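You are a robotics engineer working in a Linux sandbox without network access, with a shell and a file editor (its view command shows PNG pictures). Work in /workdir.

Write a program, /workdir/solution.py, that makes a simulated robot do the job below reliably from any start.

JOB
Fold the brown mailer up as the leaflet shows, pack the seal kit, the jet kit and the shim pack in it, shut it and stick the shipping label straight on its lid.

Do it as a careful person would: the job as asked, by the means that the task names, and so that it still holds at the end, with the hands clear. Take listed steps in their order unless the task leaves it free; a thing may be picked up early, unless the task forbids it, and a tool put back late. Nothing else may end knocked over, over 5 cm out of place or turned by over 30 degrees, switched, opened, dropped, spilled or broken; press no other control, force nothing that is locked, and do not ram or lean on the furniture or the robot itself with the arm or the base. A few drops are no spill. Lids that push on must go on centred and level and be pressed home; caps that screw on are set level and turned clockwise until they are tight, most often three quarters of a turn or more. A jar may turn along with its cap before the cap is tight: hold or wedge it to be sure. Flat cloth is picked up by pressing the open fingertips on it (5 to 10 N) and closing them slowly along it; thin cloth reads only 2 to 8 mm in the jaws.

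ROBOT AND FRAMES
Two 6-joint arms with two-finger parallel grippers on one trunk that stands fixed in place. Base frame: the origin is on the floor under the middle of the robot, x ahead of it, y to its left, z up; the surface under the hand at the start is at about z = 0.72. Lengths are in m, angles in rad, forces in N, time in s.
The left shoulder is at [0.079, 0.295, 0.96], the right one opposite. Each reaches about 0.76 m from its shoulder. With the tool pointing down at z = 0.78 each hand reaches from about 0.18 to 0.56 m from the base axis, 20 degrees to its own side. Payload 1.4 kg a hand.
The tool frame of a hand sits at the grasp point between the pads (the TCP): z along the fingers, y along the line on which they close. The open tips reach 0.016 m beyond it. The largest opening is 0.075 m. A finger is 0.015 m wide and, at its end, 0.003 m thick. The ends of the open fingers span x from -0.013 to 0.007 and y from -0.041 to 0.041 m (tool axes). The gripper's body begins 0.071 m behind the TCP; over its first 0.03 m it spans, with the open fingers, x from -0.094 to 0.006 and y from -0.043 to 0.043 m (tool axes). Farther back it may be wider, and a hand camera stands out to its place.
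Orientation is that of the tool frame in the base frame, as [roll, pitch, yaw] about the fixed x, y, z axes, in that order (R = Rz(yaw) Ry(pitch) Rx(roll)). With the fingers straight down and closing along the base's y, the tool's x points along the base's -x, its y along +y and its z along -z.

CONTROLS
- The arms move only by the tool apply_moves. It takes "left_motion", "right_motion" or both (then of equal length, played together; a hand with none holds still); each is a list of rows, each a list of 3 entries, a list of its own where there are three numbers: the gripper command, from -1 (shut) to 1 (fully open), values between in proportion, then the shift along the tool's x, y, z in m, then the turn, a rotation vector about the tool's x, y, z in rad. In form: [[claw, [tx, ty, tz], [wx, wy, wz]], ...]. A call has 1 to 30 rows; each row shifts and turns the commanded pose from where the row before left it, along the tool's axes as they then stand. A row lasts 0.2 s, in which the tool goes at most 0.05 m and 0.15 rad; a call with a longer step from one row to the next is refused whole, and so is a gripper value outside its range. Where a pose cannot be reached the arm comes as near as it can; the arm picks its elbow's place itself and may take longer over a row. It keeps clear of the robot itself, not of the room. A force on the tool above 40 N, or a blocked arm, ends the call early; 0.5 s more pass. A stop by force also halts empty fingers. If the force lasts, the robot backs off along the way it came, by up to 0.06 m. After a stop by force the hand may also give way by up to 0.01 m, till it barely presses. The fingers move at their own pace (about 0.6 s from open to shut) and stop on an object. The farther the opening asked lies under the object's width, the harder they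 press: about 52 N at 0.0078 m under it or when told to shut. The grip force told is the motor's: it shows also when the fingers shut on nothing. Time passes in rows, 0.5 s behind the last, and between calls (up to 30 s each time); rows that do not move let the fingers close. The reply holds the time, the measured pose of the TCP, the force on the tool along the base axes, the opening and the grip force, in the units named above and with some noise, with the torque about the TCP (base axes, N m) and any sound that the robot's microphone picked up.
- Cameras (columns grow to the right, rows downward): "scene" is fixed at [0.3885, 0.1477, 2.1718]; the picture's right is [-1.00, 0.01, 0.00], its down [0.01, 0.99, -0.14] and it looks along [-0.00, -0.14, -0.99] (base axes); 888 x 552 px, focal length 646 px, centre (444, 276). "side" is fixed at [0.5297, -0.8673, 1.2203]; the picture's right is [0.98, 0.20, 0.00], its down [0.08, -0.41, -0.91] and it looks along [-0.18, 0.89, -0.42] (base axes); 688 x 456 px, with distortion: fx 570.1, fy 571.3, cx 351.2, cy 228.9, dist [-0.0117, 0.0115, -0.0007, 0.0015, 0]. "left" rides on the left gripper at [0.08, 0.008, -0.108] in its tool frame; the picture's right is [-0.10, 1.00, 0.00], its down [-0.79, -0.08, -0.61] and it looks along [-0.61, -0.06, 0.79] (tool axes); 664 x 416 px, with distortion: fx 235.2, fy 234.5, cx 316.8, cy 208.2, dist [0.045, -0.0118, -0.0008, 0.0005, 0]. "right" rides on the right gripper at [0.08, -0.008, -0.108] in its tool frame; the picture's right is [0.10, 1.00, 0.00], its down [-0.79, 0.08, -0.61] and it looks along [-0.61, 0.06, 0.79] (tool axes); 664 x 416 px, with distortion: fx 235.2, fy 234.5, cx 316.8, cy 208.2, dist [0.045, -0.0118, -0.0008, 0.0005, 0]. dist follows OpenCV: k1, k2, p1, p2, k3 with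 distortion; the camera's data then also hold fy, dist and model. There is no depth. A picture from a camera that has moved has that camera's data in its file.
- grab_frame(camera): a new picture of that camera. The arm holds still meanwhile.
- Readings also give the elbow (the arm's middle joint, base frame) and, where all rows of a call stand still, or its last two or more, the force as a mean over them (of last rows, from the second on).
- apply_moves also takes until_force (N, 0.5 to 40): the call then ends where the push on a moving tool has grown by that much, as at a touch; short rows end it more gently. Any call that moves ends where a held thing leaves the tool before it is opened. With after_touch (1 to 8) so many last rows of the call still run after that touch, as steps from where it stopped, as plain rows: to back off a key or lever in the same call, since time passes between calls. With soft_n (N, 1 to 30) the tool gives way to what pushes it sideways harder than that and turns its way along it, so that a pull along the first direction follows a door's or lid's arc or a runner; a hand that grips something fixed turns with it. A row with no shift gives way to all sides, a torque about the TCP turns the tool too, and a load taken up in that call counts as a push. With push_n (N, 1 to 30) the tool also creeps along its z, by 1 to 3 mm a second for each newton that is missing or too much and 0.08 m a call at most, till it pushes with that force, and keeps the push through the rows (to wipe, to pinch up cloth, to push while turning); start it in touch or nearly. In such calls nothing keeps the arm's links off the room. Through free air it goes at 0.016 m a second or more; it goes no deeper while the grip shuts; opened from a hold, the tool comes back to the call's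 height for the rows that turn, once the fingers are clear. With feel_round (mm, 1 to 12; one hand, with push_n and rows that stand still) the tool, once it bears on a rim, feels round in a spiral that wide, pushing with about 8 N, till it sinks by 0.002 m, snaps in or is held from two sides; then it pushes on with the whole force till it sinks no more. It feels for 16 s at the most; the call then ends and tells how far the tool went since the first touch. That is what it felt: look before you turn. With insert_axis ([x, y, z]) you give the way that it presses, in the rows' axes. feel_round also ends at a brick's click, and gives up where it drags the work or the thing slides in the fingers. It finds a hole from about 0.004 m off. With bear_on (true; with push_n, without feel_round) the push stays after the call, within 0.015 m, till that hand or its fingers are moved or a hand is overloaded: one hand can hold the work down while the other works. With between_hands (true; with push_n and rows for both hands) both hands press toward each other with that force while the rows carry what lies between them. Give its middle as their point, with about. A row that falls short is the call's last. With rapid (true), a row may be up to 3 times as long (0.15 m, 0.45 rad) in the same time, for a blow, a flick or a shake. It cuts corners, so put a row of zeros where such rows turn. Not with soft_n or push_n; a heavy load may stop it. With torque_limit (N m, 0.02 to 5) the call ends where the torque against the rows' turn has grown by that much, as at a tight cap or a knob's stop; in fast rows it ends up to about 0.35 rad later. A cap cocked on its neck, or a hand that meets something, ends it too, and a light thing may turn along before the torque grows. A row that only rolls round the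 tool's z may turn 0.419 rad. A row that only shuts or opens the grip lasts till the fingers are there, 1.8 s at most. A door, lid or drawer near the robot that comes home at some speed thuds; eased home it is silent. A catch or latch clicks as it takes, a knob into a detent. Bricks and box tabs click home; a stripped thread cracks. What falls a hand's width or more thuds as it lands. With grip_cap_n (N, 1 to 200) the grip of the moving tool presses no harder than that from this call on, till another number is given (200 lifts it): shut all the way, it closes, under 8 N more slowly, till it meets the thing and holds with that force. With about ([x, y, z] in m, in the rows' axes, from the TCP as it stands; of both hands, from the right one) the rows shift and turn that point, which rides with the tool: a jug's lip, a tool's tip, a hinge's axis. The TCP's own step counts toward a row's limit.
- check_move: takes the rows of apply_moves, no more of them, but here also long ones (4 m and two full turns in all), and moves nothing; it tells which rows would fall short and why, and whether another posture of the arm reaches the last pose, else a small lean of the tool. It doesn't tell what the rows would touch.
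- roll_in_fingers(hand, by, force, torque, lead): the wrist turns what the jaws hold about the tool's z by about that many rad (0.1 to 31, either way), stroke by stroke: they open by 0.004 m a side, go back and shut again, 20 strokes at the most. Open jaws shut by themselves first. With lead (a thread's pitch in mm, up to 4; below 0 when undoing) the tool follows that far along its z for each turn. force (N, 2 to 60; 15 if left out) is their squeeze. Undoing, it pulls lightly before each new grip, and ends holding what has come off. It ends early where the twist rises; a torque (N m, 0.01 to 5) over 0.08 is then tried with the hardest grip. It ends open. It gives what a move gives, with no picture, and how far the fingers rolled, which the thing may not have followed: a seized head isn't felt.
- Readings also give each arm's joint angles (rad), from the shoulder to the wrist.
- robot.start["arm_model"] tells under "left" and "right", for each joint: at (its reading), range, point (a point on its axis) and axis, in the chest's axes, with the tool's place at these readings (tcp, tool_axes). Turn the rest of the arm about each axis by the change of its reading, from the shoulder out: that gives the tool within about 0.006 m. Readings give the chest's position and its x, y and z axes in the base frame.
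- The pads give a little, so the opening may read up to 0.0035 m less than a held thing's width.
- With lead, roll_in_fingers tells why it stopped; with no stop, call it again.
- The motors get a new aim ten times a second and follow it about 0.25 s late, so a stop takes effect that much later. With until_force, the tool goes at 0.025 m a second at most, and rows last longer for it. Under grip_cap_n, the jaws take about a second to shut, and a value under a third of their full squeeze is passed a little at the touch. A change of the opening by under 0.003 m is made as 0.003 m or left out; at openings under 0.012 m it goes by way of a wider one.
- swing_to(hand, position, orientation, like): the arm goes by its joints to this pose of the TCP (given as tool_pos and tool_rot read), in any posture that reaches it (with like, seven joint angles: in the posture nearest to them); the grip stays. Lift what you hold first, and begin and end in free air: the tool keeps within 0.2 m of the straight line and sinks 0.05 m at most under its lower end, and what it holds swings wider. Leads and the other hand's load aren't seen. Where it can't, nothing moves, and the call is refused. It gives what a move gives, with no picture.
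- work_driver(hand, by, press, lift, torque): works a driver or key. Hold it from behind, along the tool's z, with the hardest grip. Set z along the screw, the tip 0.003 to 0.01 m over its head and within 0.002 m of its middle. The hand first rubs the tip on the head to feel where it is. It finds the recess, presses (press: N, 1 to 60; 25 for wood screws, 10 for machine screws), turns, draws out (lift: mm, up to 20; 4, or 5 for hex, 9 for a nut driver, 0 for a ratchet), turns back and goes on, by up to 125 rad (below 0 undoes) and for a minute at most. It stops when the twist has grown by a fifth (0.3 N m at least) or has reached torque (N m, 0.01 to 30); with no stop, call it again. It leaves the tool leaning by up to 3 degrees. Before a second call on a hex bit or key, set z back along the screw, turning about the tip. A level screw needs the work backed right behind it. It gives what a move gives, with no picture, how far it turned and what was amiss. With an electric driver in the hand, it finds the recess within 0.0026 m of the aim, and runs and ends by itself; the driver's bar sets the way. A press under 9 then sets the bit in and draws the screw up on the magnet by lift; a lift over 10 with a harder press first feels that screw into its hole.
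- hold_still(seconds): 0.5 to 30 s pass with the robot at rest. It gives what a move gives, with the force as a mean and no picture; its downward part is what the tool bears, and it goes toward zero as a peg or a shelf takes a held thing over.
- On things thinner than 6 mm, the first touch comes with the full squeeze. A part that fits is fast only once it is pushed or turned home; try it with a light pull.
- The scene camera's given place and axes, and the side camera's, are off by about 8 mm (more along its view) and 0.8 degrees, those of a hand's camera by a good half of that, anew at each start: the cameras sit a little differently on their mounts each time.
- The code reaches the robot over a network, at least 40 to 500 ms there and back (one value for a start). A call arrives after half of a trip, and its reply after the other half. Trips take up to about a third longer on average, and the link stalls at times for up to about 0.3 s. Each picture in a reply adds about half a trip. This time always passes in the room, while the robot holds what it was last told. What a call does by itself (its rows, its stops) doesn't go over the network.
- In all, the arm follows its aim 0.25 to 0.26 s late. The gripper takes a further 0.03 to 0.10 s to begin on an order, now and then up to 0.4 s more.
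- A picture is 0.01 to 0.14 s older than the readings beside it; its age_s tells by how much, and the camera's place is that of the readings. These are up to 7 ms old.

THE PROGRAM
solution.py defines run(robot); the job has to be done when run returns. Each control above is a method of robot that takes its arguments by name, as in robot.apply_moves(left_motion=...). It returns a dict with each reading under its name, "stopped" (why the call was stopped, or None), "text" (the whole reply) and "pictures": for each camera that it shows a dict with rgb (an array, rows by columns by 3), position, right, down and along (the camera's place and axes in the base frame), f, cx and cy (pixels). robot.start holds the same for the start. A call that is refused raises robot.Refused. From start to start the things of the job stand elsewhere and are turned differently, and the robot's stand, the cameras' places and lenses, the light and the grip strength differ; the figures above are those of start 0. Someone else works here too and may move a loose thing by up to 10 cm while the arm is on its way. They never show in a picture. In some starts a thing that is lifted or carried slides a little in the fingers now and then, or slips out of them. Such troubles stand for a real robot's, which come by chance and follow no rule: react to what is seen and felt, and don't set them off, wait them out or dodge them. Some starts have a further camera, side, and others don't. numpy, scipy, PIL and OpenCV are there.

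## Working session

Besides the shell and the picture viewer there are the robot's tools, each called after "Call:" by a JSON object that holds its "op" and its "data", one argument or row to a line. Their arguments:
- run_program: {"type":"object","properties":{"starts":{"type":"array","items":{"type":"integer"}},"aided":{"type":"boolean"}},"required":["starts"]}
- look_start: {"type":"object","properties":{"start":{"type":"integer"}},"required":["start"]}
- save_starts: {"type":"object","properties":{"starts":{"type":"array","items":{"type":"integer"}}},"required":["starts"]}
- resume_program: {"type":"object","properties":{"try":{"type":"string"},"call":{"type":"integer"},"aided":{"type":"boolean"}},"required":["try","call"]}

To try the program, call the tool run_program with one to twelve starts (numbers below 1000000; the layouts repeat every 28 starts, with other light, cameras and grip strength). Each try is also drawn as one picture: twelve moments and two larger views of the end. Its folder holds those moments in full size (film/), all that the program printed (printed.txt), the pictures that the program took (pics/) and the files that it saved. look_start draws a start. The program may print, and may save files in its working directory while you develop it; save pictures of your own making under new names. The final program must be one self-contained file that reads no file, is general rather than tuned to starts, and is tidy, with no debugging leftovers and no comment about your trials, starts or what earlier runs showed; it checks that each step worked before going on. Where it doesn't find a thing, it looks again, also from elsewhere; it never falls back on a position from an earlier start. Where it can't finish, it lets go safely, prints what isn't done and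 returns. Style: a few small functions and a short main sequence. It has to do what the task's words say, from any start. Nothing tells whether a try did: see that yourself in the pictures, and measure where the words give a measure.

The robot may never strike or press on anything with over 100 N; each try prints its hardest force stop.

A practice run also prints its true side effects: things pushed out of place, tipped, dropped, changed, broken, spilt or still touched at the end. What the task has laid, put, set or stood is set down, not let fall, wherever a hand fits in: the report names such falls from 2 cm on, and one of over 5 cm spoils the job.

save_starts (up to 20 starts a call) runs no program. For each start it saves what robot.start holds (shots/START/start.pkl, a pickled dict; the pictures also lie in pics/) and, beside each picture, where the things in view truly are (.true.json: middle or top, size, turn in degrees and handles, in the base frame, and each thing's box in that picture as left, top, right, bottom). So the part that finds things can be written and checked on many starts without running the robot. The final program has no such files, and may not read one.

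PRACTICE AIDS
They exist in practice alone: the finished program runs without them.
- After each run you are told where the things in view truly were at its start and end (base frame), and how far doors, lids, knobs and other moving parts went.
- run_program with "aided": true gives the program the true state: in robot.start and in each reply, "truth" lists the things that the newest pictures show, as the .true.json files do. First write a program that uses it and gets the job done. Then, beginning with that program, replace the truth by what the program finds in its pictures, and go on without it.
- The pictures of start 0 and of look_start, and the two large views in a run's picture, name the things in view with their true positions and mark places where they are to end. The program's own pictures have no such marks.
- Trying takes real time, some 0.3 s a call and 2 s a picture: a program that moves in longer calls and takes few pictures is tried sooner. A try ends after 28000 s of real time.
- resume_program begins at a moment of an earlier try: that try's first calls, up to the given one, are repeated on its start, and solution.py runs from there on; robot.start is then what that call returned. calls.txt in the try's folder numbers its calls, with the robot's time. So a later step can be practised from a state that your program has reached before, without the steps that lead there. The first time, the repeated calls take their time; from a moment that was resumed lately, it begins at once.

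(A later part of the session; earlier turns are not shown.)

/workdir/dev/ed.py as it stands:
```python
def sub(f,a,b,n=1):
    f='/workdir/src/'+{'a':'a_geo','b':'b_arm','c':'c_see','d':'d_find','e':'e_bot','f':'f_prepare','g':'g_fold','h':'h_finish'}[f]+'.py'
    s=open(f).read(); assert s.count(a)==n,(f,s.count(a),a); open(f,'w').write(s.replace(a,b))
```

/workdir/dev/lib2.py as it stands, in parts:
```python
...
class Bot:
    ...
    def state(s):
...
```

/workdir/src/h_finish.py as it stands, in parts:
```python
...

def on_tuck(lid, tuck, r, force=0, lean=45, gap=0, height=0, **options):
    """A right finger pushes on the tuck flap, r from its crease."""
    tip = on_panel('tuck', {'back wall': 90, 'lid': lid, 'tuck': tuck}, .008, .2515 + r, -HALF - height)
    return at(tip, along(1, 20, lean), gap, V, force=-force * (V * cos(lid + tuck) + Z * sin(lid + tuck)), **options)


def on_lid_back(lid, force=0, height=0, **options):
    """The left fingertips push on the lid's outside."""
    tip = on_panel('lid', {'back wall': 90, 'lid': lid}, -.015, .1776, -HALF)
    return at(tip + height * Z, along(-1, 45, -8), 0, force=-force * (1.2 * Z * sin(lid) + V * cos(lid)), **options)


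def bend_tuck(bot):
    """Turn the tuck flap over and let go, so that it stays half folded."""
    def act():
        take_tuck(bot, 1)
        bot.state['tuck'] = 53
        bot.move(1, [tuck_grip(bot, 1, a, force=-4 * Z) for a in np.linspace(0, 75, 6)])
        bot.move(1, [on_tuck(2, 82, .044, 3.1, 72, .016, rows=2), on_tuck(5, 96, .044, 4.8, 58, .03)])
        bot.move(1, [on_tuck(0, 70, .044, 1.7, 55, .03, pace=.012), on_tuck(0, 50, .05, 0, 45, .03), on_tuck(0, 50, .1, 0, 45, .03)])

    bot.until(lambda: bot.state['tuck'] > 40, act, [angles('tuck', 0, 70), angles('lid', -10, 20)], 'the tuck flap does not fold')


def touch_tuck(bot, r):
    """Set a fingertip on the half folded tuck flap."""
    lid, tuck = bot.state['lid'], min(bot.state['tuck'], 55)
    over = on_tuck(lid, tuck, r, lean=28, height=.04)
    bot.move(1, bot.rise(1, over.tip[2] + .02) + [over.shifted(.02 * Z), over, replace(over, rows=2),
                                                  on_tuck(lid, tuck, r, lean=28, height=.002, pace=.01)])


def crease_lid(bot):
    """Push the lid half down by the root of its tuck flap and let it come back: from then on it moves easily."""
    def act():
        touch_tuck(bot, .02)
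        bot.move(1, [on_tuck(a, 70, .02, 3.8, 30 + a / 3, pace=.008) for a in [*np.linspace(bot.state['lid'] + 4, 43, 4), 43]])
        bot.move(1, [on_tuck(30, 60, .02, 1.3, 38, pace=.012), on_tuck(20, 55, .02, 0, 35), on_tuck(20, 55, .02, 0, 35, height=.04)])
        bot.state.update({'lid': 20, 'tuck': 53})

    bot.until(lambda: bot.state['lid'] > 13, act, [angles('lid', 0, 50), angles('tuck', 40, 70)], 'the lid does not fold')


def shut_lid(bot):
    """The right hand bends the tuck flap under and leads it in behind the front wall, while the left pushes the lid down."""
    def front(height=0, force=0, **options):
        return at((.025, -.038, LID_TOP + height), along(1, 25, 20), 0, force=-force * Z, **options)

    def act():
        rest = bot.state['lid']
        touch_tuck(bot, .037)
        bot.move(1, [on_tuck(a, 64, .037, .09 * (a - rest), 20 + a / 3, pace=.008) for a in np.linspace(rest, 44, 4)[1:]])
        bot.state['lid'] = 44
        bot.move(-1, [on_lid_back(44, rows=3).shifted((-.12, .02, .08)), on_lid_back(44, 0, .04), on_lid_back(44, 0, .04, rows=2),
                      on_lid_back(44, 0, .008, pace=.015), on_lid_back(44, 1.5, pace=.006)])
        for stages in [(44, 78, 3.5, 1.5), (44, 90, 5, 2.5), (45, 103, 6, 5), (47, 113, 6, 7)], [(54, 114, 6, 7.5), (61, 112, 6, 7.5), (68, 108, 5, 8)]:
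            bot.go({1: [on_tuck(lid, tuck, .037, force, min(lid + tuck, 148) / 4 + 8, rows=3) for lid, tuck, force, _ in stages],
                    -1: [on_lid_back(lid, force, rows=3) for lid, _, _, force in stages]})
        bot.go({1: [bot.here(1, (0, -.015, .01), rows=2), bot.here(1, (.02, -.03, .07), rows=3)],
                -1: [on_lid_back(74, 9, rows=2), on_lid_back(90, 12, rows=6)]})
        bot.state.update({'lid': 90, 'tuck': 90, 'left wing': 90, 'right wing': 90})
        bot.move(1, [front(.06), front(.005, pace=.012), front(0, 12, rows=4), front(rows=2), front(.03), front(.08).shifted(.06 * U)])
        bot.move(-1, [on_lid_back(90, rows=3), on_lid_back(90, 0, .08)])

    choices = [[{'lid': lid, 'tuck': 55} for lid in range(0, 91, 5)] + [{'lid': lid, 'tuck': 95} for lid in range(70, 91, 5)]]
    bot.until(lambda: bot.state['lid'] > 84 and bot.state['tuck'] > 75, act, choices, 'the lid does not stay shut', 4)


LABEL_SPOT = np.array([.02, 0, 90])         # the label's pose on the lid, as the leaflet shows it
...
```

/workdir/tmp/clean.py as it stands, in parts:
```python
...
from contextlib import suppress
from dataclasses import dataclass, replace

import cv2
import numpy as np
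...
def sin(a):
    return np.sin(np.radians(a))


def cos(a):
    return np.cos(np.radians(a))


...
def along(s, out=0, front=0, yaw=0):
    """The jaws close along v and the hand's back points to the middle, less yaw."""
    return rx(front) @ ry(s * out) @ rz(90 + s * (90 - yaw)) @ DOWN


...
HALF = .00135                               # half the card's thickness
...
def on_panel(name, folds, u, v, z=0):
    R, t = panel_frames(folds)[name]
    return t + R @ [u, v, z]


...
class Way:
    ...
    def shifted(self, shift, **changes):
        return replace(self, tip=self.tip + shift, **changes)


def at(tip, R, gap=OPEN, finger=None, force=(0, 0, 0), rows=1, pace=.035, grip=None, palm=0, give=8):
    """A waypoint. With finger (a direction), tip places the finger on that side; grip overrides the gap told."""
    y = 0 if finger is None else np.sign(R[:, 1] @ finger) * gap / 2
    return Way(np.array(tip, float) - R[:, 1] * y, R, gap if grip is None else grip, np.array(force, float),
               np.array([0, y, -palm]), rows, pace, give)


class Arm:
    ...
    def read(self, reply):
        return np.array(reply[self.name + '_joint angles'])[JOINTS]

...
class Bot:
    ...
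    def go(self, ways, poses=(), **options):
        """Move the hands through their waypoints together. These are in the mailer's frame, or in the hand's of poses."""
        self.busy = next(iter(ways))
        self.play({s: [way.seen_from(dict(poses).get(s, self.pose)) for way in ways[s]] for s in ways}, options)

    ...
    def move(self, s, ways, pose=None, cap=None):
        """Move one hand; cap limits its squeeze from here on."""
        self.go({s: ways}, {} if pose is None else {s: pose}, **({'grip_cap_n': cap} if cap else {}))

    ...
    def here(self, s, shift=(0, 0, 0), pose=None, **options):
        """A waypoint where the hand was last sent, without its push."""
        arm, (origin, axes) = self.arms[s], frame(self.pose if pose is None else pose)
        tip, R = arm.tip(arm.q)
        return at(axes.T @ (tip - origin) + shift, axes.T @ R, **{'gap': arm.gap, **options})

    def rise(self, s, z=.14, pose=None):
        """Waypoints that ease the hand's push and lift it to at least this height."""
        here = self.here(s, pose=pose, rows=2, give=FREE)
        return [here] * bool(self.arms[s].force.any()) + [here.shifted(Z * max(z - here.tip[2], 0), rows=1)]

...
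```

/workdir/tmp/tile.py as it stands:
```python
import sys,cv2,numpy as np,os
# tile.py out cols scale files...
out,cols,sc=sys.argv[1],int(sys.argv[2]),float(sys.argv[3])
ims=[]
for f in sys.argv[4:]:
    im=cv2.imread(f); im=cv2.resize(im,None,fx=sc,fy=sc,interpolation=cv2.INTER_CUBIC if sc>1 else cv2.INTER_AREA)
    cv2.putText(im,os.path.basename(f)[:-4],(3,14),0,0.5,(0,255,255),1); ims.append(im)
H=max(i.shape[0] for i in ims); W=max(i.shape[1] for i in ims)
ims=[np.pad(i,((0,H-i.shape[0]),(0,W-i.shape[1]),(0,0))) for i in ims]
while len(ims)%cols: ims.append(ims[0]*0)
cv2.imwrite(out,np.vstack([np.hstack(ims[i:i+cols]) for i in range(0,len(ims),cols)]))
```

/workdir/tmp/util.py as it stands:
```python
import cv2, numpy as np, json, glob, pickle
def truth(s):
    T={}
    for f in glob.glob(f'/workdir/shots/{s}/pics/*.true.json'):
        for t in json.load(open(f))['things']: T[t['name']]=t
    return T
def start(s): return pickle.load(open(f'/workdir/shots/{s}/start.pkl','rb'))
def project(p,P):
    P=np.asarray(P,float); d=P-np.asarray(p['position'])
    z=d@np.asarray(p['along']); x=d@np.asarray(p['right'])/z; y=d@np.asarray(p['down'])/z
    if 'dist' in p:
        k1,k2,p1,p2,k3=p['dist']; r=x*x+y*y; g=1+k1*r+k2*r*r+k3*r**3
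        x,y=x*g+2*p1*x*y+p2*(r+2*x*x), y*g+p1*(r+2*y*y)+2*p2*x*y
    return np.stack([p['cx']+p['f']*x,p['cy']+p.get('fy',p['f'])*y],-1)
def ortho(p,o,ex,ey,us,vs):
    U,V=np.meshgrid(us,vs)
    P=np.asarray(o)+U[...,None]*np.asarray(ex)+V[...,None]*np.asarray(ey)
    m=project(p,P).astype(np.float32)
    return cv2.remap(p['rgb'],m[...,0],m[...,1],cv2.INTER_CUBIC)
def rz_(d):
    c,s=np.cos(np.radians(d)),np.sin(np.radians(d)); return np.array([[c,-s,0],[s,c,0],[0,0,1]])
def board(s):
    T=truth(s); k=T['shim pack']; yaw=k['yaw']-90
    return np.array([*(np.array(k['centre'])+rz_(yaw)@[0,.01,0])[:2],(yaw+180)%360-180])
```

```bash
cd /workdir; dev/lg 090_start13 15 16 | cut -c1-200 | head -20;  python tmp/tile.py tmp/t.png 2 1 runs/090_start13/pics/{416,418,420,422}_side.png
```

```text
==== 15 crease the lid call 347 sim 787 real 5
349 791s touch_tuck:1469 R 8,42,208 e0,5,2 F-2,3,1 w0 pic1 M-3,2,1/1 F=90 rfe=90 row=90 liw=90 rwt=88 lwt=89 lfe=90 B=90 lbe=90 low=90 riw=92 lw=89 LID=2 rbe=90 rw=89 TK=53
351 795s act:1477 R 9,-35,156 e1,4,3 F1,-1,3 w0 pic2 M-3,2,1/1 LID=43 TK=73
353 797s act:1478 R 10,12,222 e1,0,-7 F0,-1,1 w0 pic3 M-3,2,1/1 LID=20 TK=52
   LOOK#0 pic6 413,3/-91.5 moved -1,1/0.2 err -2,-2/-0.5 LID 20>24(20?) TK 53>45(52?)
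==== 16 shut the lid call 354 sim 800 real 37
359 805s touch_tuck:1469 R 8,-18,200 e-0,2,3 F-1,1,1 w0 pic7 M-2,2,1/1
361 808s act:1492 R 7,-53,150 e-1,4,2 F-2,1,2 w0 pic8 M-2,2,1/1 LID=42 TK=71
363 812s act:1494 L -14,30,112 e1,-1,6 F1,2,2 w0 pic9 M-2,2,1/1 TK=68
365 815s act:1497 R 17,-32,118 e9,7,-1 F0,-1,2 w0 L -23,4,88 e-8,-25,-16 F-0,-2,4 w0 pic10 M-8,-1,1/8 LID=80 TK=53
367 818s act:1497 R 11,-34,95 e3,18,15 F0,-0,2 w0 L -25,-2,80 e-10,-22,-10 F-3,1,9 w0 pic11 M-9,-3,1/8 LID=86 TK=45
369 820s act:1499 R 27,-81,148 e-1,2,-3 F-1,0,-0 w0 L -26,-1,78 e-11,-18,4 F-2,-3,20 w0 pic12 M-9,-3,1/8 TK=41
371 825s act:1502 R 84,-36,151 e-1,2,-2 F-2,2,-1 w0 pic13 M-9,-3,1/8 F=91 TK=33
373 827s act:1503 L -17,12,150 e-2,-4,-4 F-0,0,-2 w0 pic14 M-3,3,1/8 LID=55 TK=41
   LOOK#1 pic17 412,3/-83.9 moved -1,-0/7.7 err -4,-3/0.1 LID 90>58(55) TK 90>38(41)
379 835s touch_tuck:1469 R 8,-77,135 e-0,-0,1 F2,-2,1 w0 pic18 M-2,5,1/-0 TK=46
381 837s act:1492 R 7,-56,148 e-1,1,1 F-1,-1,-2 w0 pic19 M-2,6,1/-0 TK=53
383 841s act:1494 L -19,24,103 e-4,-7,-3 F-2,-2,2 w0 pic20 M-2,6,1/-0 LID=60
385 844s act:1497 R 13,-28,125 e5,11,6 F2,-1,0 w0 L -28,-6,84 e-13,-36,-20 F-1,-2,3 w0 pic21 M-8,-10,1/5 LID=83
387 847s act:1497 R 9,-32,97 e1,20,17 F-0,-1,1 w0 L -28,-6,80 e-13,-26,-11 F-1,3,12 w0 pic22 M-8,-10,1/5 LID=87 TK=46
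```

View /workdir/tmp/t.png

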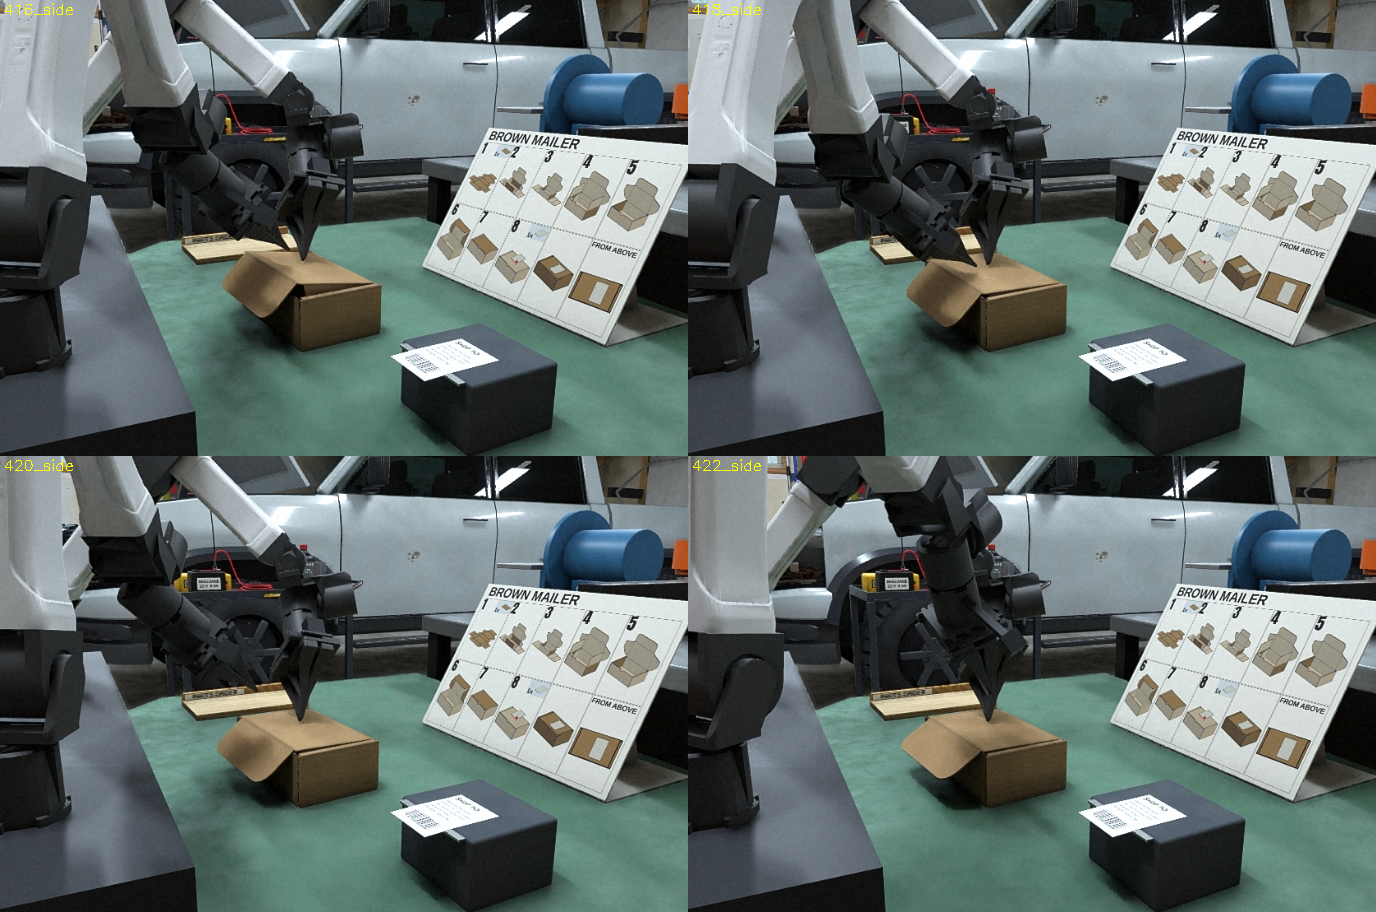

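```bash
cd /workdir; cat > /tmp/x.py <<'EOF'
p='/workdir/src/h_finish.py'; t=open(p).read()
a=t.index("def on_lid_back("); b=t.index("def bend_tuck")
t=t[:a]+'''def lid_root(lid, force=0, height=0, **options):
    """The left fingertips push on the lid's outside, near its crease."""
    tip = on_panel('lid', {'back wall': 90, 'lid': lid}, -.012, .1556, -HALF)
    return at(tip + height * Z, along(-1, 45, -8), 0, force=-force * (Z + .5 * cos(lid) * V), **options)


'''+t[b:]
a=t.index("        bot.move(-1, [on_lid_back(44, rows=3)"); b=t.index("    choices = [[{'lid': lid, 'tuck': 55}")
t=t[:a]+'''        bot.move(-1, [lid_root(44, rows=3).shifted((-.12, .02, .09)), lid_root(44, 0, .04), lid_root(44, 0, .04, rows=2),
                      lid_root(44, 0, .008, pace=.015), lid_root(44, 5, pace=.006)])
        for lid, tuck, force, push in (44, 76, 3, 7), (44, 90, 4.5, 8), (44, 103, 5.5, 10), (46, 112, 5.5, 13), (52, 114, 5.5, 17), (60, 114, 5.5, 17), (69, 111, 5.5, 17):
            bot.go({1: [on_tuck(lid, tuck, .036, force, min(lid + tuck, 148) / 4 + 8, rows=3)], -1: [lid_root(lid, push, rows=3)]})
        bot.go({1: [bot.here(1, rows=2), bot.here(1, (0, -.015, .01), rows=2), bot.here(1, (.02, -.03, .07), rows=3)],
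                -1: [lid_root(74, 19, rows=2), lid_root(85, 20, rows=4)]})
        bot.state.update({'lid': 90, 'tuck': 90, 'left wing': 90, 'right wing': 90})
        bot.move(1, [front(.075), front(.04, pace=.015), front(0, 5, pace=.008), front(0, 12, rows=4), front(rows=2), front(.03),
                     front(.08).shifted(.06 * U)])
        bot.move(-1, [lid_root(90, rows=3), lid_root(90, 0, .08)])

'''+t[b:]
t=t.replace("touch_tuck(bot, .037)","touch_tuck(bot, .036)").replace("on_tuck(a, 64, .037,","on_tuck(a, 64, .036,")
open(p,'w').write(t)
EOF
python /tmp/x.py; dev/build "OPT.update()"; cd dev; python mock2.py "13," 2>&1 | tail -5 | cut -c1-200; cd ..; dev/build "OPT.update(resume=True, stay=True, snap=('stick_label','aim_label'), cams=['side'])"
```

```text
start 13: t=939 calls=282 pics=124 line=0.049 front=0.16
  6 overfold_front_wall:g185 arms 11 3/10 8 5
  9 roll_side:g252 board 6 -1 body 16/25
```

Call:
{"op": "resume_program", "data": {
  "try": "runs/083_start13",
  "call": 347,
  "aided": true
}}

```text
start 13: the program ran to its end; ended at 934 s after 77 calls; force stops 0; side effects: post board was pushed out of place; picture: runs/091_start13/film.png
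truly, at the start (base frame, m): brown mailer middle [0.332, 0.057, 0.721], turned -73.0 degrees; seal kit middle [0.541, 0.374, 0.74], turned 94.0 degrees; brown mailer inside top [0.336, 0.058, 0.723], turned -73.0 degrees; jet kit middle [0.381, 0.364, 0.74], turned 94.0 degrees; shim pack middle [0.461, 0.369, 0.74], turned 94.0 degrees; shipping label middle [0.431, -0.324, 0.795], turned -87.0 degrees; brown mailer front wall middle [0.239, 0.029, 0.721], turned to 0.0 degrees (shut 90.0, open 0.0); brown mailer right front ear middle [0.277, -0.093, 0.721], turned to -0.0 degrees (shut 90.0, open 0.0); brown mailer right outer wall middle [0.372, -0.076, 0.721], turned to 0.0 degrees (shut 90.0, open 0.0); brown mailer left inner wall middle [0.27, 0.264, 0.721], turned to 0.0 degrees (shut 90.0, open 0.0); parts order board middle [0.46, 0.379, 0.734], turned 4.0 degrees; brown mailer right wall top middle [0.383, -0.114, 0.721], turned to 0.0 degrees (shut 90.0, open 0.0); brown mailer left wall top middle [0.281, 0.227, 0.721], turned to 0.0 degrees (shut 90.0, open 0.0); brown mailer left front ear middle [0.203, 0.152, 0.721], turned to -0.0 degrees (shut 90.0, open 0.0); brown mailer back wall middle [0.425, 0.085, 0.721], turned to -0.0 degrees (shut 90.0, open 0.0); brown mailer left back ear middle [0.387, 0.206, 0.721], turned to 0.0 degrees (shut 90.0, open 0.0)
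truly, at the end (base frame, m): brown mailer middle [0.368, -0.043, 0.721], turned -34.0 degrees; seal kit middle [0.417, -0.079, 0.731], turned 57.0 degrees; jet kit middle [0.311, -0.011, 0.731], turned 53.0 degrees; shim pack middle [0.363, -0.046, 0.731], turned 56.0 degrees; shipping label middle [0.431, -0.324, 0.795], turned -87.0 degrees; brown mailer tuck flap middle [0.351, -0.068, 0.887], turned to 77.1 degrees (shut 90.0, open 0.0); label feeder middle [0.469, -0.322, 0.757], turned -87.0 degrees; brown mailer right lid wing middle [0.449, -0.089, 0.831], turned to 88.4 degrees (shut 90.0, open 0.0); brown mailer right front ear middle [0.432, -0.128, 0.756], turned to 89.6 degrees (shut 90.0, open 0.0); brown mailer right wall top middle [0.451, -0.099, 0.793], turned to 86.7 degrees (shut 90.0, open 0.0); brown mailer front wall middle [0.334, -0.095, 0.757], turned to 89.5 degrees (shut 90.0, open 0.0); brown mailer right outer wall middle [0.454, -0.101, 0.757], turned to 89.6 degrees (shut 90.0, open 0.0); brown mailer left lid wing middle [0.295, 0.014, 0.831], turned to 88.5 degrees (shut 90.0, open 0.0); brown mailer left back ear middle [0.304, 0.04, 0.755], turned to 89.6 degrees (shut 90.0, open 0.0); brown mailer lid middle [0.385, -0.018, 0.844], turned to 28.8 degrees (shut 90.0, open 0.0); brown mailer left wall top middle [0.285, 0.013, 0.793], turned to 88.3 degrees (shut 90.0, open 0.0)
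truly, parts that move: brown mailer front wall turns from 90 (shut) to 0 (open) degrees: 0 at the start, 0 to 89.6 on the way, 89.5 at the end; brown mailer right front ear turns from 90 (shut) to 0 (open) degrees: -0 at the start, -0 to 89.6 on the way, 89.6 at the end; brown mailer right outer wall turns from 90 (shut) to 0 (open) degrees: 0 at the start, 0 to 89.6 on the way, 89.6 at the end; brown mailer left inner wall turns from 90 (shut) to 0 (open) degrees: 0 at the start, 0 to 91.1 on the way, 91.1 at the end; brown mailer right wall top turns from 90 (shut) to 0 (open) degrees: 0 at the start, 0 to 87.6 on the way, 86.7 at the end; brown mailer left wall top turns from 90 (shut) to 0 (open) degrees: 0 at the start, 0 to 88.9 on the way, 88.3 at the end; brown mailer left front ear turns from 90 (shut) to 0 (open) degrees: -0 at the start, -0 to 89.6 on the way, 89.6 at the end; brown mailer back wall turns from 90 (shut) to 0 (open) degrees: -0 at the start, -0 to 91.1 on the way, 91.1 at the end
FAILED step 16 the lid does not stay shut 424 934
```

```bash
cd /workdir; dev/lg 091_start13 16 16 | cut -c1-200 | head -32
```

```text
==== 16 shut the lid call 351 sim 799 real 38
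355 805s touch_tuck:1469 R 8,-18,199 e-0,2,2 F-1,0,1 w0 M-2,2,1/0
356 808s act:1492 R 7,-51,151 e-1,5,3 F0,2,4 w0 M-2,2,1/0 LID=42 TK=69
357 811s act:1494 L -11,47,93 e1,0,3 F1,5,5 w0 M-2,2,1/0 TK=68
358 813s act:1497 R 10,-56,137 e2,-3,-5 F-3,-2,3 w0 L -12,46,89 e-0,-1,-1 F-0,4,6 w0 M-2,2,1/0 LID=50 TK=71
359 814s act:1497 R 10,-54,127 e2,-6,-7 F-1,-4,2 w0 L -12,45,88 e-0,-2,-2 F0,2,7 w0 M-2,2,1/0 LID=52 TK=84
360 815s act:1497 R 10,-47,120 e2,-5,-8 F1,-5,2 w0 L -13,44,87 e-1,-2,-3 F-2,-0,11 w0 M-2,2,1/0 TK=101
361 816s act:1497 R 10,-45,115 e2,-6,-7 F-1,-7,3 w0 L -14,45,84 e-2,-0,-5 F0,2,13 w0 M-2,2,1/0 LID=56 TK=111
362 818s act:1497 R 9,-43,109 e1,-1,-2 F0,-6,2 w0 L -15,45,80 e-3,1,-7 F1,6,15 w0 M-2,2,1/0 LID=60 TK=120
363 819s act:1497 R 9,-44,97 e1,2,1 F1,-5,4 w0 L -18,51,77 e-6,8,-8 F-2,4,17 w0 M-2,2,1/0 LID=65 TK=123
364 820s act:1497 R 7,-41,88 e-1,10,9 F0,-3,2 w0 L -19,51,76 e-7,11,-6 F0,4,17 w0 M-2,2,1/0 TK=126
365 822s act:1498 R 27,-80,149 e-1,1,-0 F-3,4,-2 w0 L -20,57,72 e-8,19,-4 F-1,2,19 w0 M-2,1,1/0 LID=36 TK=70
366 828s act:1501 R 87,-50,143 e2,-12,-10 F-2,1,-1 w0 M3,-8,2/15 LID=29 TK=76
367 829s act:1503 L -16,35,145 e-4,-4,-9 F-1,1,-2 w0 M6,-26,1/21 LID=23 TK=86
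   LOOK#1 pic6 396,-10/-64.2 moved -17,-13/27.3 err -2,-3/-0.2 LID 90>28(28) TK 90>56(70)
372 838s touch_tuck:1469 R 8,-28,187 e0,2,2 F0,1,2 w0 M-2,3,1/0 B=89 LID=28
373 840s act:1492 R 10,-57,145 e2,-1,-4 F-0,2,2 w0 M-2,3,1/0 LID=44 TK=76
374 843s act:1494 L -20,43,84 e-8,-4,-6 F-2,0,4 w0 M-1,-5,1/2 B=91 LID=47
375 844s act:1497 R 12,-60,134 e4,-7,-7 F1,-2,3 w0 L -21,44,82 e-9,-3,-8 F-1,3,7 w0 M-1,-5,1/2 LID=51 TK=81
376 846s act:1497 R 12,-57,123 e4,-9,-11 F1,-3,2 w0 L -21,44,81 e-9,-3,-9 F-1,4,8 w0 M-1,-5,1/2 LID=53 TK=103
377 847s act:1497 R 13,-43,125 e5,-1,-4 F1,-2,2 w0 L -22,45,80 e-10,-1,-10 F-1,4,9 w0 M-1,-5,1/2 LID=39 TK=120
378 848s act:1497 R 11,-31,128 e3,7,6 F0,-2,2 w0 L -27,46,74 e-15,0,-15 F-1,4,11 w0 M-2,-7,1/3 LID=27 TK=128
379 850s act:1497 R 10,-27,126 e2,15,15 F-0,-2,2 w0 L -29,44,72 e-17,-0,-16 F-1,6,15 w0 M-2,-7,1/3 LID=26 TK=133
380 851s act:1497 R 10,-25,116 e2,21,20 F-1,-1,3 w0 L -28,44,72 e-16,2,-13 F-2,6,15 w0 M-2,-7,1/3 LID=23 TK=121
381 852s act:1497 R 8,-24,106 e0,27,27 F0,-1,2 w0 L -28,44,72 e-16,4,-10 F-4,4,19 w0 M-2,-7,1/3 TK=98
382 854s act:1498 R 29,-80,144 e1,1,-5 F-2,1,-1 w0 L -30,46,68 e-18,7,-8 F-6,2,24 w0 M-2,-7,1/3 LID=28 TK=76
383 859s act:1501 R 89,-47,144 e4,-9,-8 F-0,1,-2 w0 M-5,-19,1/23 LID=26 TK=80
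384 862s act:1503 L -19,37,149 e-7,-1,-5 F0,1,-1 w0 M-2,-21,1/24
   LOOK#2 pic9 374,-20/-40.4 moved -22,-10/23.8 err -2,-3/-0.4 LID 90>30(28) TK 90>56(73)
389 870s touch_tuck:1469 R 9,-32,184 e1,1,2 F0,0,2 w0 M-0,3,1/0
390 873s act:1492 R 9,-57,144 e1,-1,-5 F1,1,1 w0 M-0,3,1/0 LID=42 TK=79
391 877s act:1494 L -21,49,83 e-9,3,-7 F-4,-0,6 w0 M-0,-2,1/0 LID=46 TK=76
```

```bash
cd /workdir; cat > /tmp/x.py <<'EOF'
p='/workdir/src/h_finish.py'; t=open(p).read()
a=t.index("def on_tuck("); b=t.index("def lid_root")
t=t[:a]+'''def on_tuck(lid, tuck, r, force=0, lean=45, gap=0, height=0, finger=-V, **options):
    """A right finger pushes on the tuck flap, r from its crease."""
    tip = on_panel('tuck', {'back wall': 90, 'lid': lid, 'tuck': tuck}, .008, .2515 + r, -HALF - height)
    return at(tip, along(1, 20, lean), gap, finger, force=-force * (V * cos(lid + tuck) + Z * sin(lid + tuck)), **options)


'''+t[b:]
a=t.index("def touch_tuck("); b=t.index("def crease_lid")
t=t[:a]+'''def touch_tuck(bot, r, gap=0):
    """Set a fingertip on the half folded tuck flap."""
    lid, tuck = bot.state['lid'], min(bot.state['tuck'], 55)
    over = on_tuck(lid, tuck, r, 0, 28, gap, .04)
    bot.move(1, bot.rise(1, over.tip[2] + .02) + [over.shifted(.02 * Z), over, replace(over, rows=2),
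                                                  on_tuck(lid, tuck, r, 0, 28, gap, .002, pace=.01)])


'''+t[b:]
a=t.index("def shut_lid(bot):"); b=t.index("    choices = [[{'lid': lid, 'tuck': 55}")
t=t[:a]+'''def shut_lid(bot):
    """The left hand holds the box down. One right finger bends the tuck flap under, and the other pushes the lid down after it."""
    def fork(lid, tuck, gap, on_flap, on_top):
        way = on_tuck(lid, tuck, .036, on_flap, min(lid + tuck, 136) / 4 + 8, gap, rows=3)
        return replace(way, force=way.force - on_top * (V * cos(lid) + Z * sin(lid)))

    def top(lid, lean, gap, force=0, **options):
        return at(on_panel('lid', {'back wall': 90, 'lid': lid}, .008, .2235, -HALF), along(1, 20, lean), gap, V, force=-force * Z, **options)

    def act():
        rest = bot.state['lid']
        touch_tuck(bot, .036, .048)
        bot.move(1, [on_tuck(a, 64, .036, .09 * (a - rest), 20 + a / 3, .048, pace=.008) for a in np.linspace(rest, 44, 4)[1:]])
        bot.state['lid'] = 44
        bot.move(-1, [lid_root(44, rows=3).shifted((-.12, .02, .09)), lid_root(44, 0, .04), lid_root(44, 0, .04, rows=2),
                      lid_root(44, 0, .008, pace=.015), lid_root(44, 5, pace=.006)])
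        for stage in (42, 76, .048, 3, 0), (42, 90, .048, 4.5, 0), (44, 103, .042, 5, 0), (49, 111, .036, 5, 1), (56, 112, .036, 5, 2), (63, 111, .036, 5, 2), (69, 109, .036, 4.5, 2):
            bot.go({1: [fork(*stage)], -1: [lid_root(max(stage[0], 47), 7, rows=3)]})
        for lid, lean, gap, force in (71, 28, .042, 3), (75, 15, .055, 4), (90, 15, .055, 6):
            bot.go({1: [top(lid, lean, gap, force, rows=3)], -1: [lid_root(lid, 5, rows=3)]})
        bot.state.update({'lid': 90, 'tuck': 90, 'left wing': 90, 'right wing': 90})
        bot.go({1: [top(90, 15, .055, 12, rows=3), top(90, 15, .055, 12, rows=25)], -1: [lid_root(90, rows=2), lid_root(90, 0, .08)]})
        bot.move(1, [top(90, 15, .055, rows=3), top(90, 15, .055).shifted(.05 * Z, pace=.01)])

'''+t[b:]
t=t.replace("on_tuck(2, 82, .044, 3.1, 72, .016, rows=2), on_tuck(5, 96, .044, 4.8, 58, .03)]","upper(2, 82, .044, 3.1, 72, .016, rows=2), upper(5, 96, .044, 4.8, 58, .03)]")
t=t.replace("[on_tuck(0, 70, .044, 1.7, 55, .03, pace=.012), on_tuck(0, 50, .05, 0, 45, .03), on_tuck(0, 50, .1, 0, 45, .03)]","[upper(0, 70, .044, 1.7, 55, .03, pace=.012), upper(0, 50, .05, 0, 45, .03), upper(0, 50, .1, 0, 45, .03)]")
t=t.replace('''so that it stays half folded."""
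    def act():''','''so that it stays half folded."""
    upper = partial(on_tuck, finger=V)

    def act():''')
open(p,'w').write(t)
from ed import sub
sub('a',"from dataclasses import dataclass, replace\n","from dataclasses import dataclass, replace\nfrom functools import partial\n")
EOF
cd dev; PYTHONPATH=. python /tmp/x.py; cd ..; dev/build "OPT.update()"; cd dev; python mock2.py "13," 2>&1 | tail -5 | cut -c1-200; cd ..; dev/build "OPT.update(resume=True, stay=True, snap=('stick_label','aim_label'), cams=['side'])"
```

```text
start 13: t=943 calls=284 pics=124 line=0.049 front=0.16
  6 overfold_front_wall:g185 arms 11 3/10 8 5
  9 roll_side:g252 board 6 -1 body 16/25
```

Call:
{"op": "resume_program", "data": {
  "try": "runs/083_start13",
  "call": 347,
  "aided": true
}}

```text
start 13: the program ran to its end; ended at 915 s after 72 calls; force stops 0; side effects: none; picture: runs/092_start13/film.png
truly, at the start (base frame, m): brown mailer middle [0.332, 0.057, 0.721], turned -73.0 degrees; seal kit middle [0.541, 0.374, 0.74], turned 94.0 degrees; brown mailer inside top [0.336, 0.058, 0.723], turned -73.0 degrees; jet kit middle [0.381, 0.364, 0.74], turned 94.0 degrees; shim pack middle [0.461, 0.369, 0.74], turned 94.0 degrees; shipping label middle [0.431, -0.324, 0.795], turned -87.0 degrees; brown mailer front wall middle [0.239, 0.029, 0.721], turned to 0.0 degrees (shut 90.0, open 0.0); brown mailer right front ear middle [0.277, -0.093, 0.721], turned to -0.0 degrees (shut 90.0, open 0.0); brown mailer right outer wall middle [0.372, -0.076, 0.721], turned to 0.0 degrees (shut 90.0, open 0.0); brown mailer left inner wall middle [0.27, 0.264, 0.721], turned to 0.0 degrees (shut 90.0, open 0.0); parts order board middle [0.46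, 0.379, 0.734], turned 4.0 degrees; brown mailer right wall top middle [0.383, -0.114, 0.721], turned to 0.0 degrees (shut 90.0, open 0.0); brown mailer left wall top middle [0.281, 0.227, 0.721], turned to 0.0 degrees (shut 90.0, open 0.0); brown mailer left front ear middle [0.203, 0.152, 0.721], turned to -0.0 degrees (shut 90.0, open 0.0); brown mailer back wall middle [0.425, 0.085, 0.721], turned to -0.0 degrees (shut 90.0, open 0.0); brown mailer left back ear middle [0.387, 0.206, 0.721], turned to 0.0 degrees (shut 90.0, open 0.0)
truly, at the end (base frame, m): brown mailer middle [0.414, 0.006, 0.721], turned -94.0 degrees; shipping label middle [0.408, -0.013, 0.792], turned -93.0 degrees; brown mailer right wall top middle [0.407, -0.094, 0.793], turned to 87.5 degrees (shut 90.0, open 0.0); brown mailer left wall top middle [0.421, 0.106, 0.793], turned to 88.9 degrees (shut 90.0, open 0.0); brown mailer right front ear middle [0.373, -0.092, 0.756], turned to 89.5 degrees (shut 90.0, open 0.0); brown mailer right lid wing middle [0.408, -0.086, 0.764], turned to 89.2 degrees (shut 90.0, open 0.0); brown mailer front wall middle [0.352, 0.01, 0.757], turned to 89.3 degrees (shut 90.0, open 0.0); brown mailer tuck flap middle [0.355, 0.01, 0.756], turned to 88.5 degrees (shut 90.0, open 0.0); brown mailer right outer wall middle [0.406, -0.097, 0.757], turned to 89.6 degrees (shut 90.0, open 0.0); brown mailer right inner wall middle [0.407, -0.09, 0.758], turned to 91.9 degrees (shut 90.0, open 0.0); brown mailer lid middle [0.414, 0.006, 0.79], turned to 91.1 degrees (shut 90.0, open 0.0); brown mailer left inner wall middle [0.42, 0.102, 0.758], turned to 90.5 degrees (shut 90.0, open 0.0); brown mailer left outer wall middle [0.421, 0.109, 0.757], turned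 to 89.6 degrees (shut 90.0, open 0.0); brown mailer back wall middle [0.474, 0.002, 0.757], turned to 91.1 degrees (shut 90.0, open 0.0); label feeder middle [0.469, -0.322, 0.757], turned -87.0 degrees; parts order board middle [0.459, 0.385, 0.734], turned 4.0 degrees
truly, parts that move: brown mailer front wall turns from 90 (shut) to 0 (open) degrees: 0 at the start, 0 to 89.5 on the way, 89.3 at the end; brown mailer right front ear turns from 90 (shut) to 0 (open) degrees: -0 at the start, -0 to 89.6 on the way, 89.5 at the end; brown mailer right outer wall turns from 90 (shut) to 0 (open) degrees: 0 at the start, 0 to 89.6 on the way, 89.6 at the end; brown mailer left inner wall turns from 90 (shut) to 0 (open) degrees: 0 at the start, 0 to 90.5 on the way, 90.5 at the end; brown mailer right wall top turns from 90 (shut) to 0 (open) degrees: 0 at the start, 0 to 87.6 on the way, 87.5 at the end; brown mailer left wall top turns from 90 (shut) to 0 (open) degrees: 0 at the start, 0 to 88.9 on the way, 88.9 at the end; brown mailer left front ear turns from 90 (shut) to 0 (open) degrees: -0 at the start, -0 to 89.5 on the way, 89.5 at the end; brown mailer back wall turns from 90 (shut) to 0 (open) degrees: -0 at the start, -0 to 91.1 on the way, 91.1 at the end
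done 419 915
```

```bash
cd /workdir; cp -r src tmp/src_092; dev/lg 092_start13 16 18 | cut -c1-170 | head -60
```

```text
==== 16 shut the lid call 351 sim 799 real 36
355 805s touch_tuck:1472 R 8,5,209 e0,3,0 F-3,4,3 w50 M-2,2,1/0 TK=55
356 808s act:1499 R 8,-33,162 e-0,3,0 F-2,1,3 w50 M-2,2,1/0 LID=43 TK=73
357 811s act:1501 L -12,49,92 e-0,2,2 F0,5,4 w0 M-2,2,1/0
358 813s act:1504 R 10,-35,154 e2,-3,-5 F-0,-1,3 w50 L -13,47,89 e-1,2,0 F1,3,7 w0 M-2,2,1/0 LID=47
359 814s act:1504 R 10,-32,148 e2,-4,-5 F-0,-2,3 w50 L -13,47,89 e-1,2,0 F1,3,7 w0 M-2,2,1/0 TK=87
360 815s act:1504 R 10,-26,142 e2,0,-1 F-0,-2,5 w42 L -13,48,89 e-1,2,-1 F2,3,5 w0 M-2,2,1/0 TK=105
361 816s act:1504 R 9,-25,133 e1,4,4 F0,-3,3 w36 L -12,48,89 e-0,3,0 F0,2,6 w0 M-2,2,1/0 TK=115
362 818s act:1504 R 9,-28,121 e1,4,5 F-2,-2,3 w36 L -13,47,86 e-1,4,-0 F1,4,7 w0 M-2,2,1/0 LID=53 TK=117
363 819s act:1504 R 9,-30,108 e1,6,6 F0,-4,3 w36 L -13,49,83 e-1,7,-1 F1,-1,7 w0 M-2,2,1/0 LID=60 TK=119
364 820s act:1504 R 8,-31,100 e0,7,9 F-0,-3,3 w36 L -13,52,81 e-1,12,-1 F-0,3,6 w0 M-2,2,1/0 LID=65
365 822s act:1506 R 14,-50,84 e6,-7,-10 F1,-0,1 w43 L -13,45,81 e-1,5,-0 F-0,3,6 w0 M-2,2,1/0 LID=79 TK=99
366 823s act:1506 R 17,-58,81 e9,-5,-9 F1,-1,1 w54 L -14,44,80 e-2,5,0 F0,2,5 w0 M-2,2,1/0 LID=82 TK=96
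367 825s act:1506 R 17,-62,65 e9,-6,-1 F0,-1,9 w54 L -11,39,77 e1,1,3 F0,3,7 w0 M-2,2,1/0 LID=91 TK=88
368 831s act:1508 R 18,-62,65 e10,-6,-2 F0,-1,14 w55 L -14,34,147 e-2,-4,-6 F-0,-1,-0 w0 M-2,2,1/0
369 833s act:1509 R 11,-55,112 e3,1,-4 F1,-1,-2 w54 M-3,3,1/-1
   LOOK#1 pic6 413,4/-91.7 moved 1,0/-0.2 err -3,-2/0.3 LID 90>90(92) TK 90>95(88)
==== 17 stick the label on call 370 sim 836 real 131
375 841s peel_label:1528 R 328,-5,163 e-1,2,-2 F-0,-0,1 w30 pic7 M-2,3,1/-0
    find_label right pic8 425,-328/2
380 850s peel_label:1545 R 334,-29,162 e-0,0,-3 F2,-1,-3 w0 pic9 M-2,3,1/-0
382 854s aim_label:1556 R 22,-31,123 e2,2,0 F3,-1,-2 w0 pic10 M-2,3,1/-0
    find_label scene pic11 419,-13/2
385 857s stick_label:1579 R 22,-29,88 e-1,4,12 F1,-1,4 w0 pic12 M-3,6,2/-0
388 865s stick_label:1580 L 17,-5,74 e-3,-5,1 F-0,0,15 w0 pic13 M-3,6,1/-0
390 868s stick_label:1583 R 24,-49,79 e1,6,-0 F-1,2,-1 w10 pic14 M-3,6,1/-0
392 870s stick_label:1584 R 94,-70,106 e1,-0,-2 F-6,3,-1 w10 pic15 M-3,6,1/-0
394 873s stick_label:1585 R 89,-40,131 e-1,-0,-1 F3,-6,0 w0 pic16 M-3,6,1/-0
396 877s stick_label:1586 L -63,-1,72 e-3,-1,-0 F2,-1,18 w0 pic17 M-3,6,1/-0
398 882s stick_label:1588 R 22,-42,130 e2,-1,-3 F-1,3,-2 w0 pic18 M-2,1,1/-2
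400 885s stick_label:1590 L -131,-4,146 e-1,-4,-6 F1,-0,-1 w0 pic19 M-2,1,1/-2
   LOOK#2 pic23 411,4/-94.2 moved -2,0/-2.5 err -3,-2/-0.2 LID 90>95(91)
    find_label scene pic24 405,-16/-4
==== 18 put the board back call 401 sim 888 real 302
407 893s survey:807 R 124,-140,248 e-0,2,-2 F0,0,-1 w50 L -99,-160,246 e-4,-2,-4 F-0,-1,-0 w50 M-2,3,1/0
   SURVEY pic25 board 439,427/2 err -1,-6/0 z0.014 T0
409 894s slide_board:864 L -99,-160,246 e-4,-2,-4 F-1,-1,-1 w50 M-2,3,1/0
411 898s slide_board:868 L -480,-49,108 e-2,-0,-2 F3,-4,0 w36 M-2,3,1/0
    find_board left pic26 441,430/2
413 904s slide_board:874 L -484,-46,16 e-2,1,-1 F1,-1,3 w12 M-2,3,1/0
414 906s slide_board:880 L -439,-27,16 e-11,-2,-1 F-3,0,1 w12 M-2,3,1/0
415 907s slide_board:886 L -435,-26,15 e-7,-1,-2 F-4,1,0 w12 M-2,3,1/0
416 908s slide_board:886 L -430,-25,15 e-2,-0,-2 F-3,-0,2 w12 M-2,3,1/0
417 911s slide_board:887 L -430,-27,113 e-2,-3,-7 F1,-1,-1 w36 M-2,3,1/0
418 915s survey:807 R 124,-140,248 e-0,2,-2 F-0,1,1 w50 L -97,-162,246 e-2,-3,-4 F-0,0,1 w50 M-2,3,1/0
   SURVEY pic27 board 457,380/3 err -2,-5/-1 z0.014 T0
==== END call 419 sim 915 real 345
TRUTH F=89 rfe=90 row=90 liw=90 rwt=88 lwt=89 lfe=90 B=91 lbe=90 low=90 riw=92 lw=89 LID=91 rbe=90 rw=89 TK=88
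```

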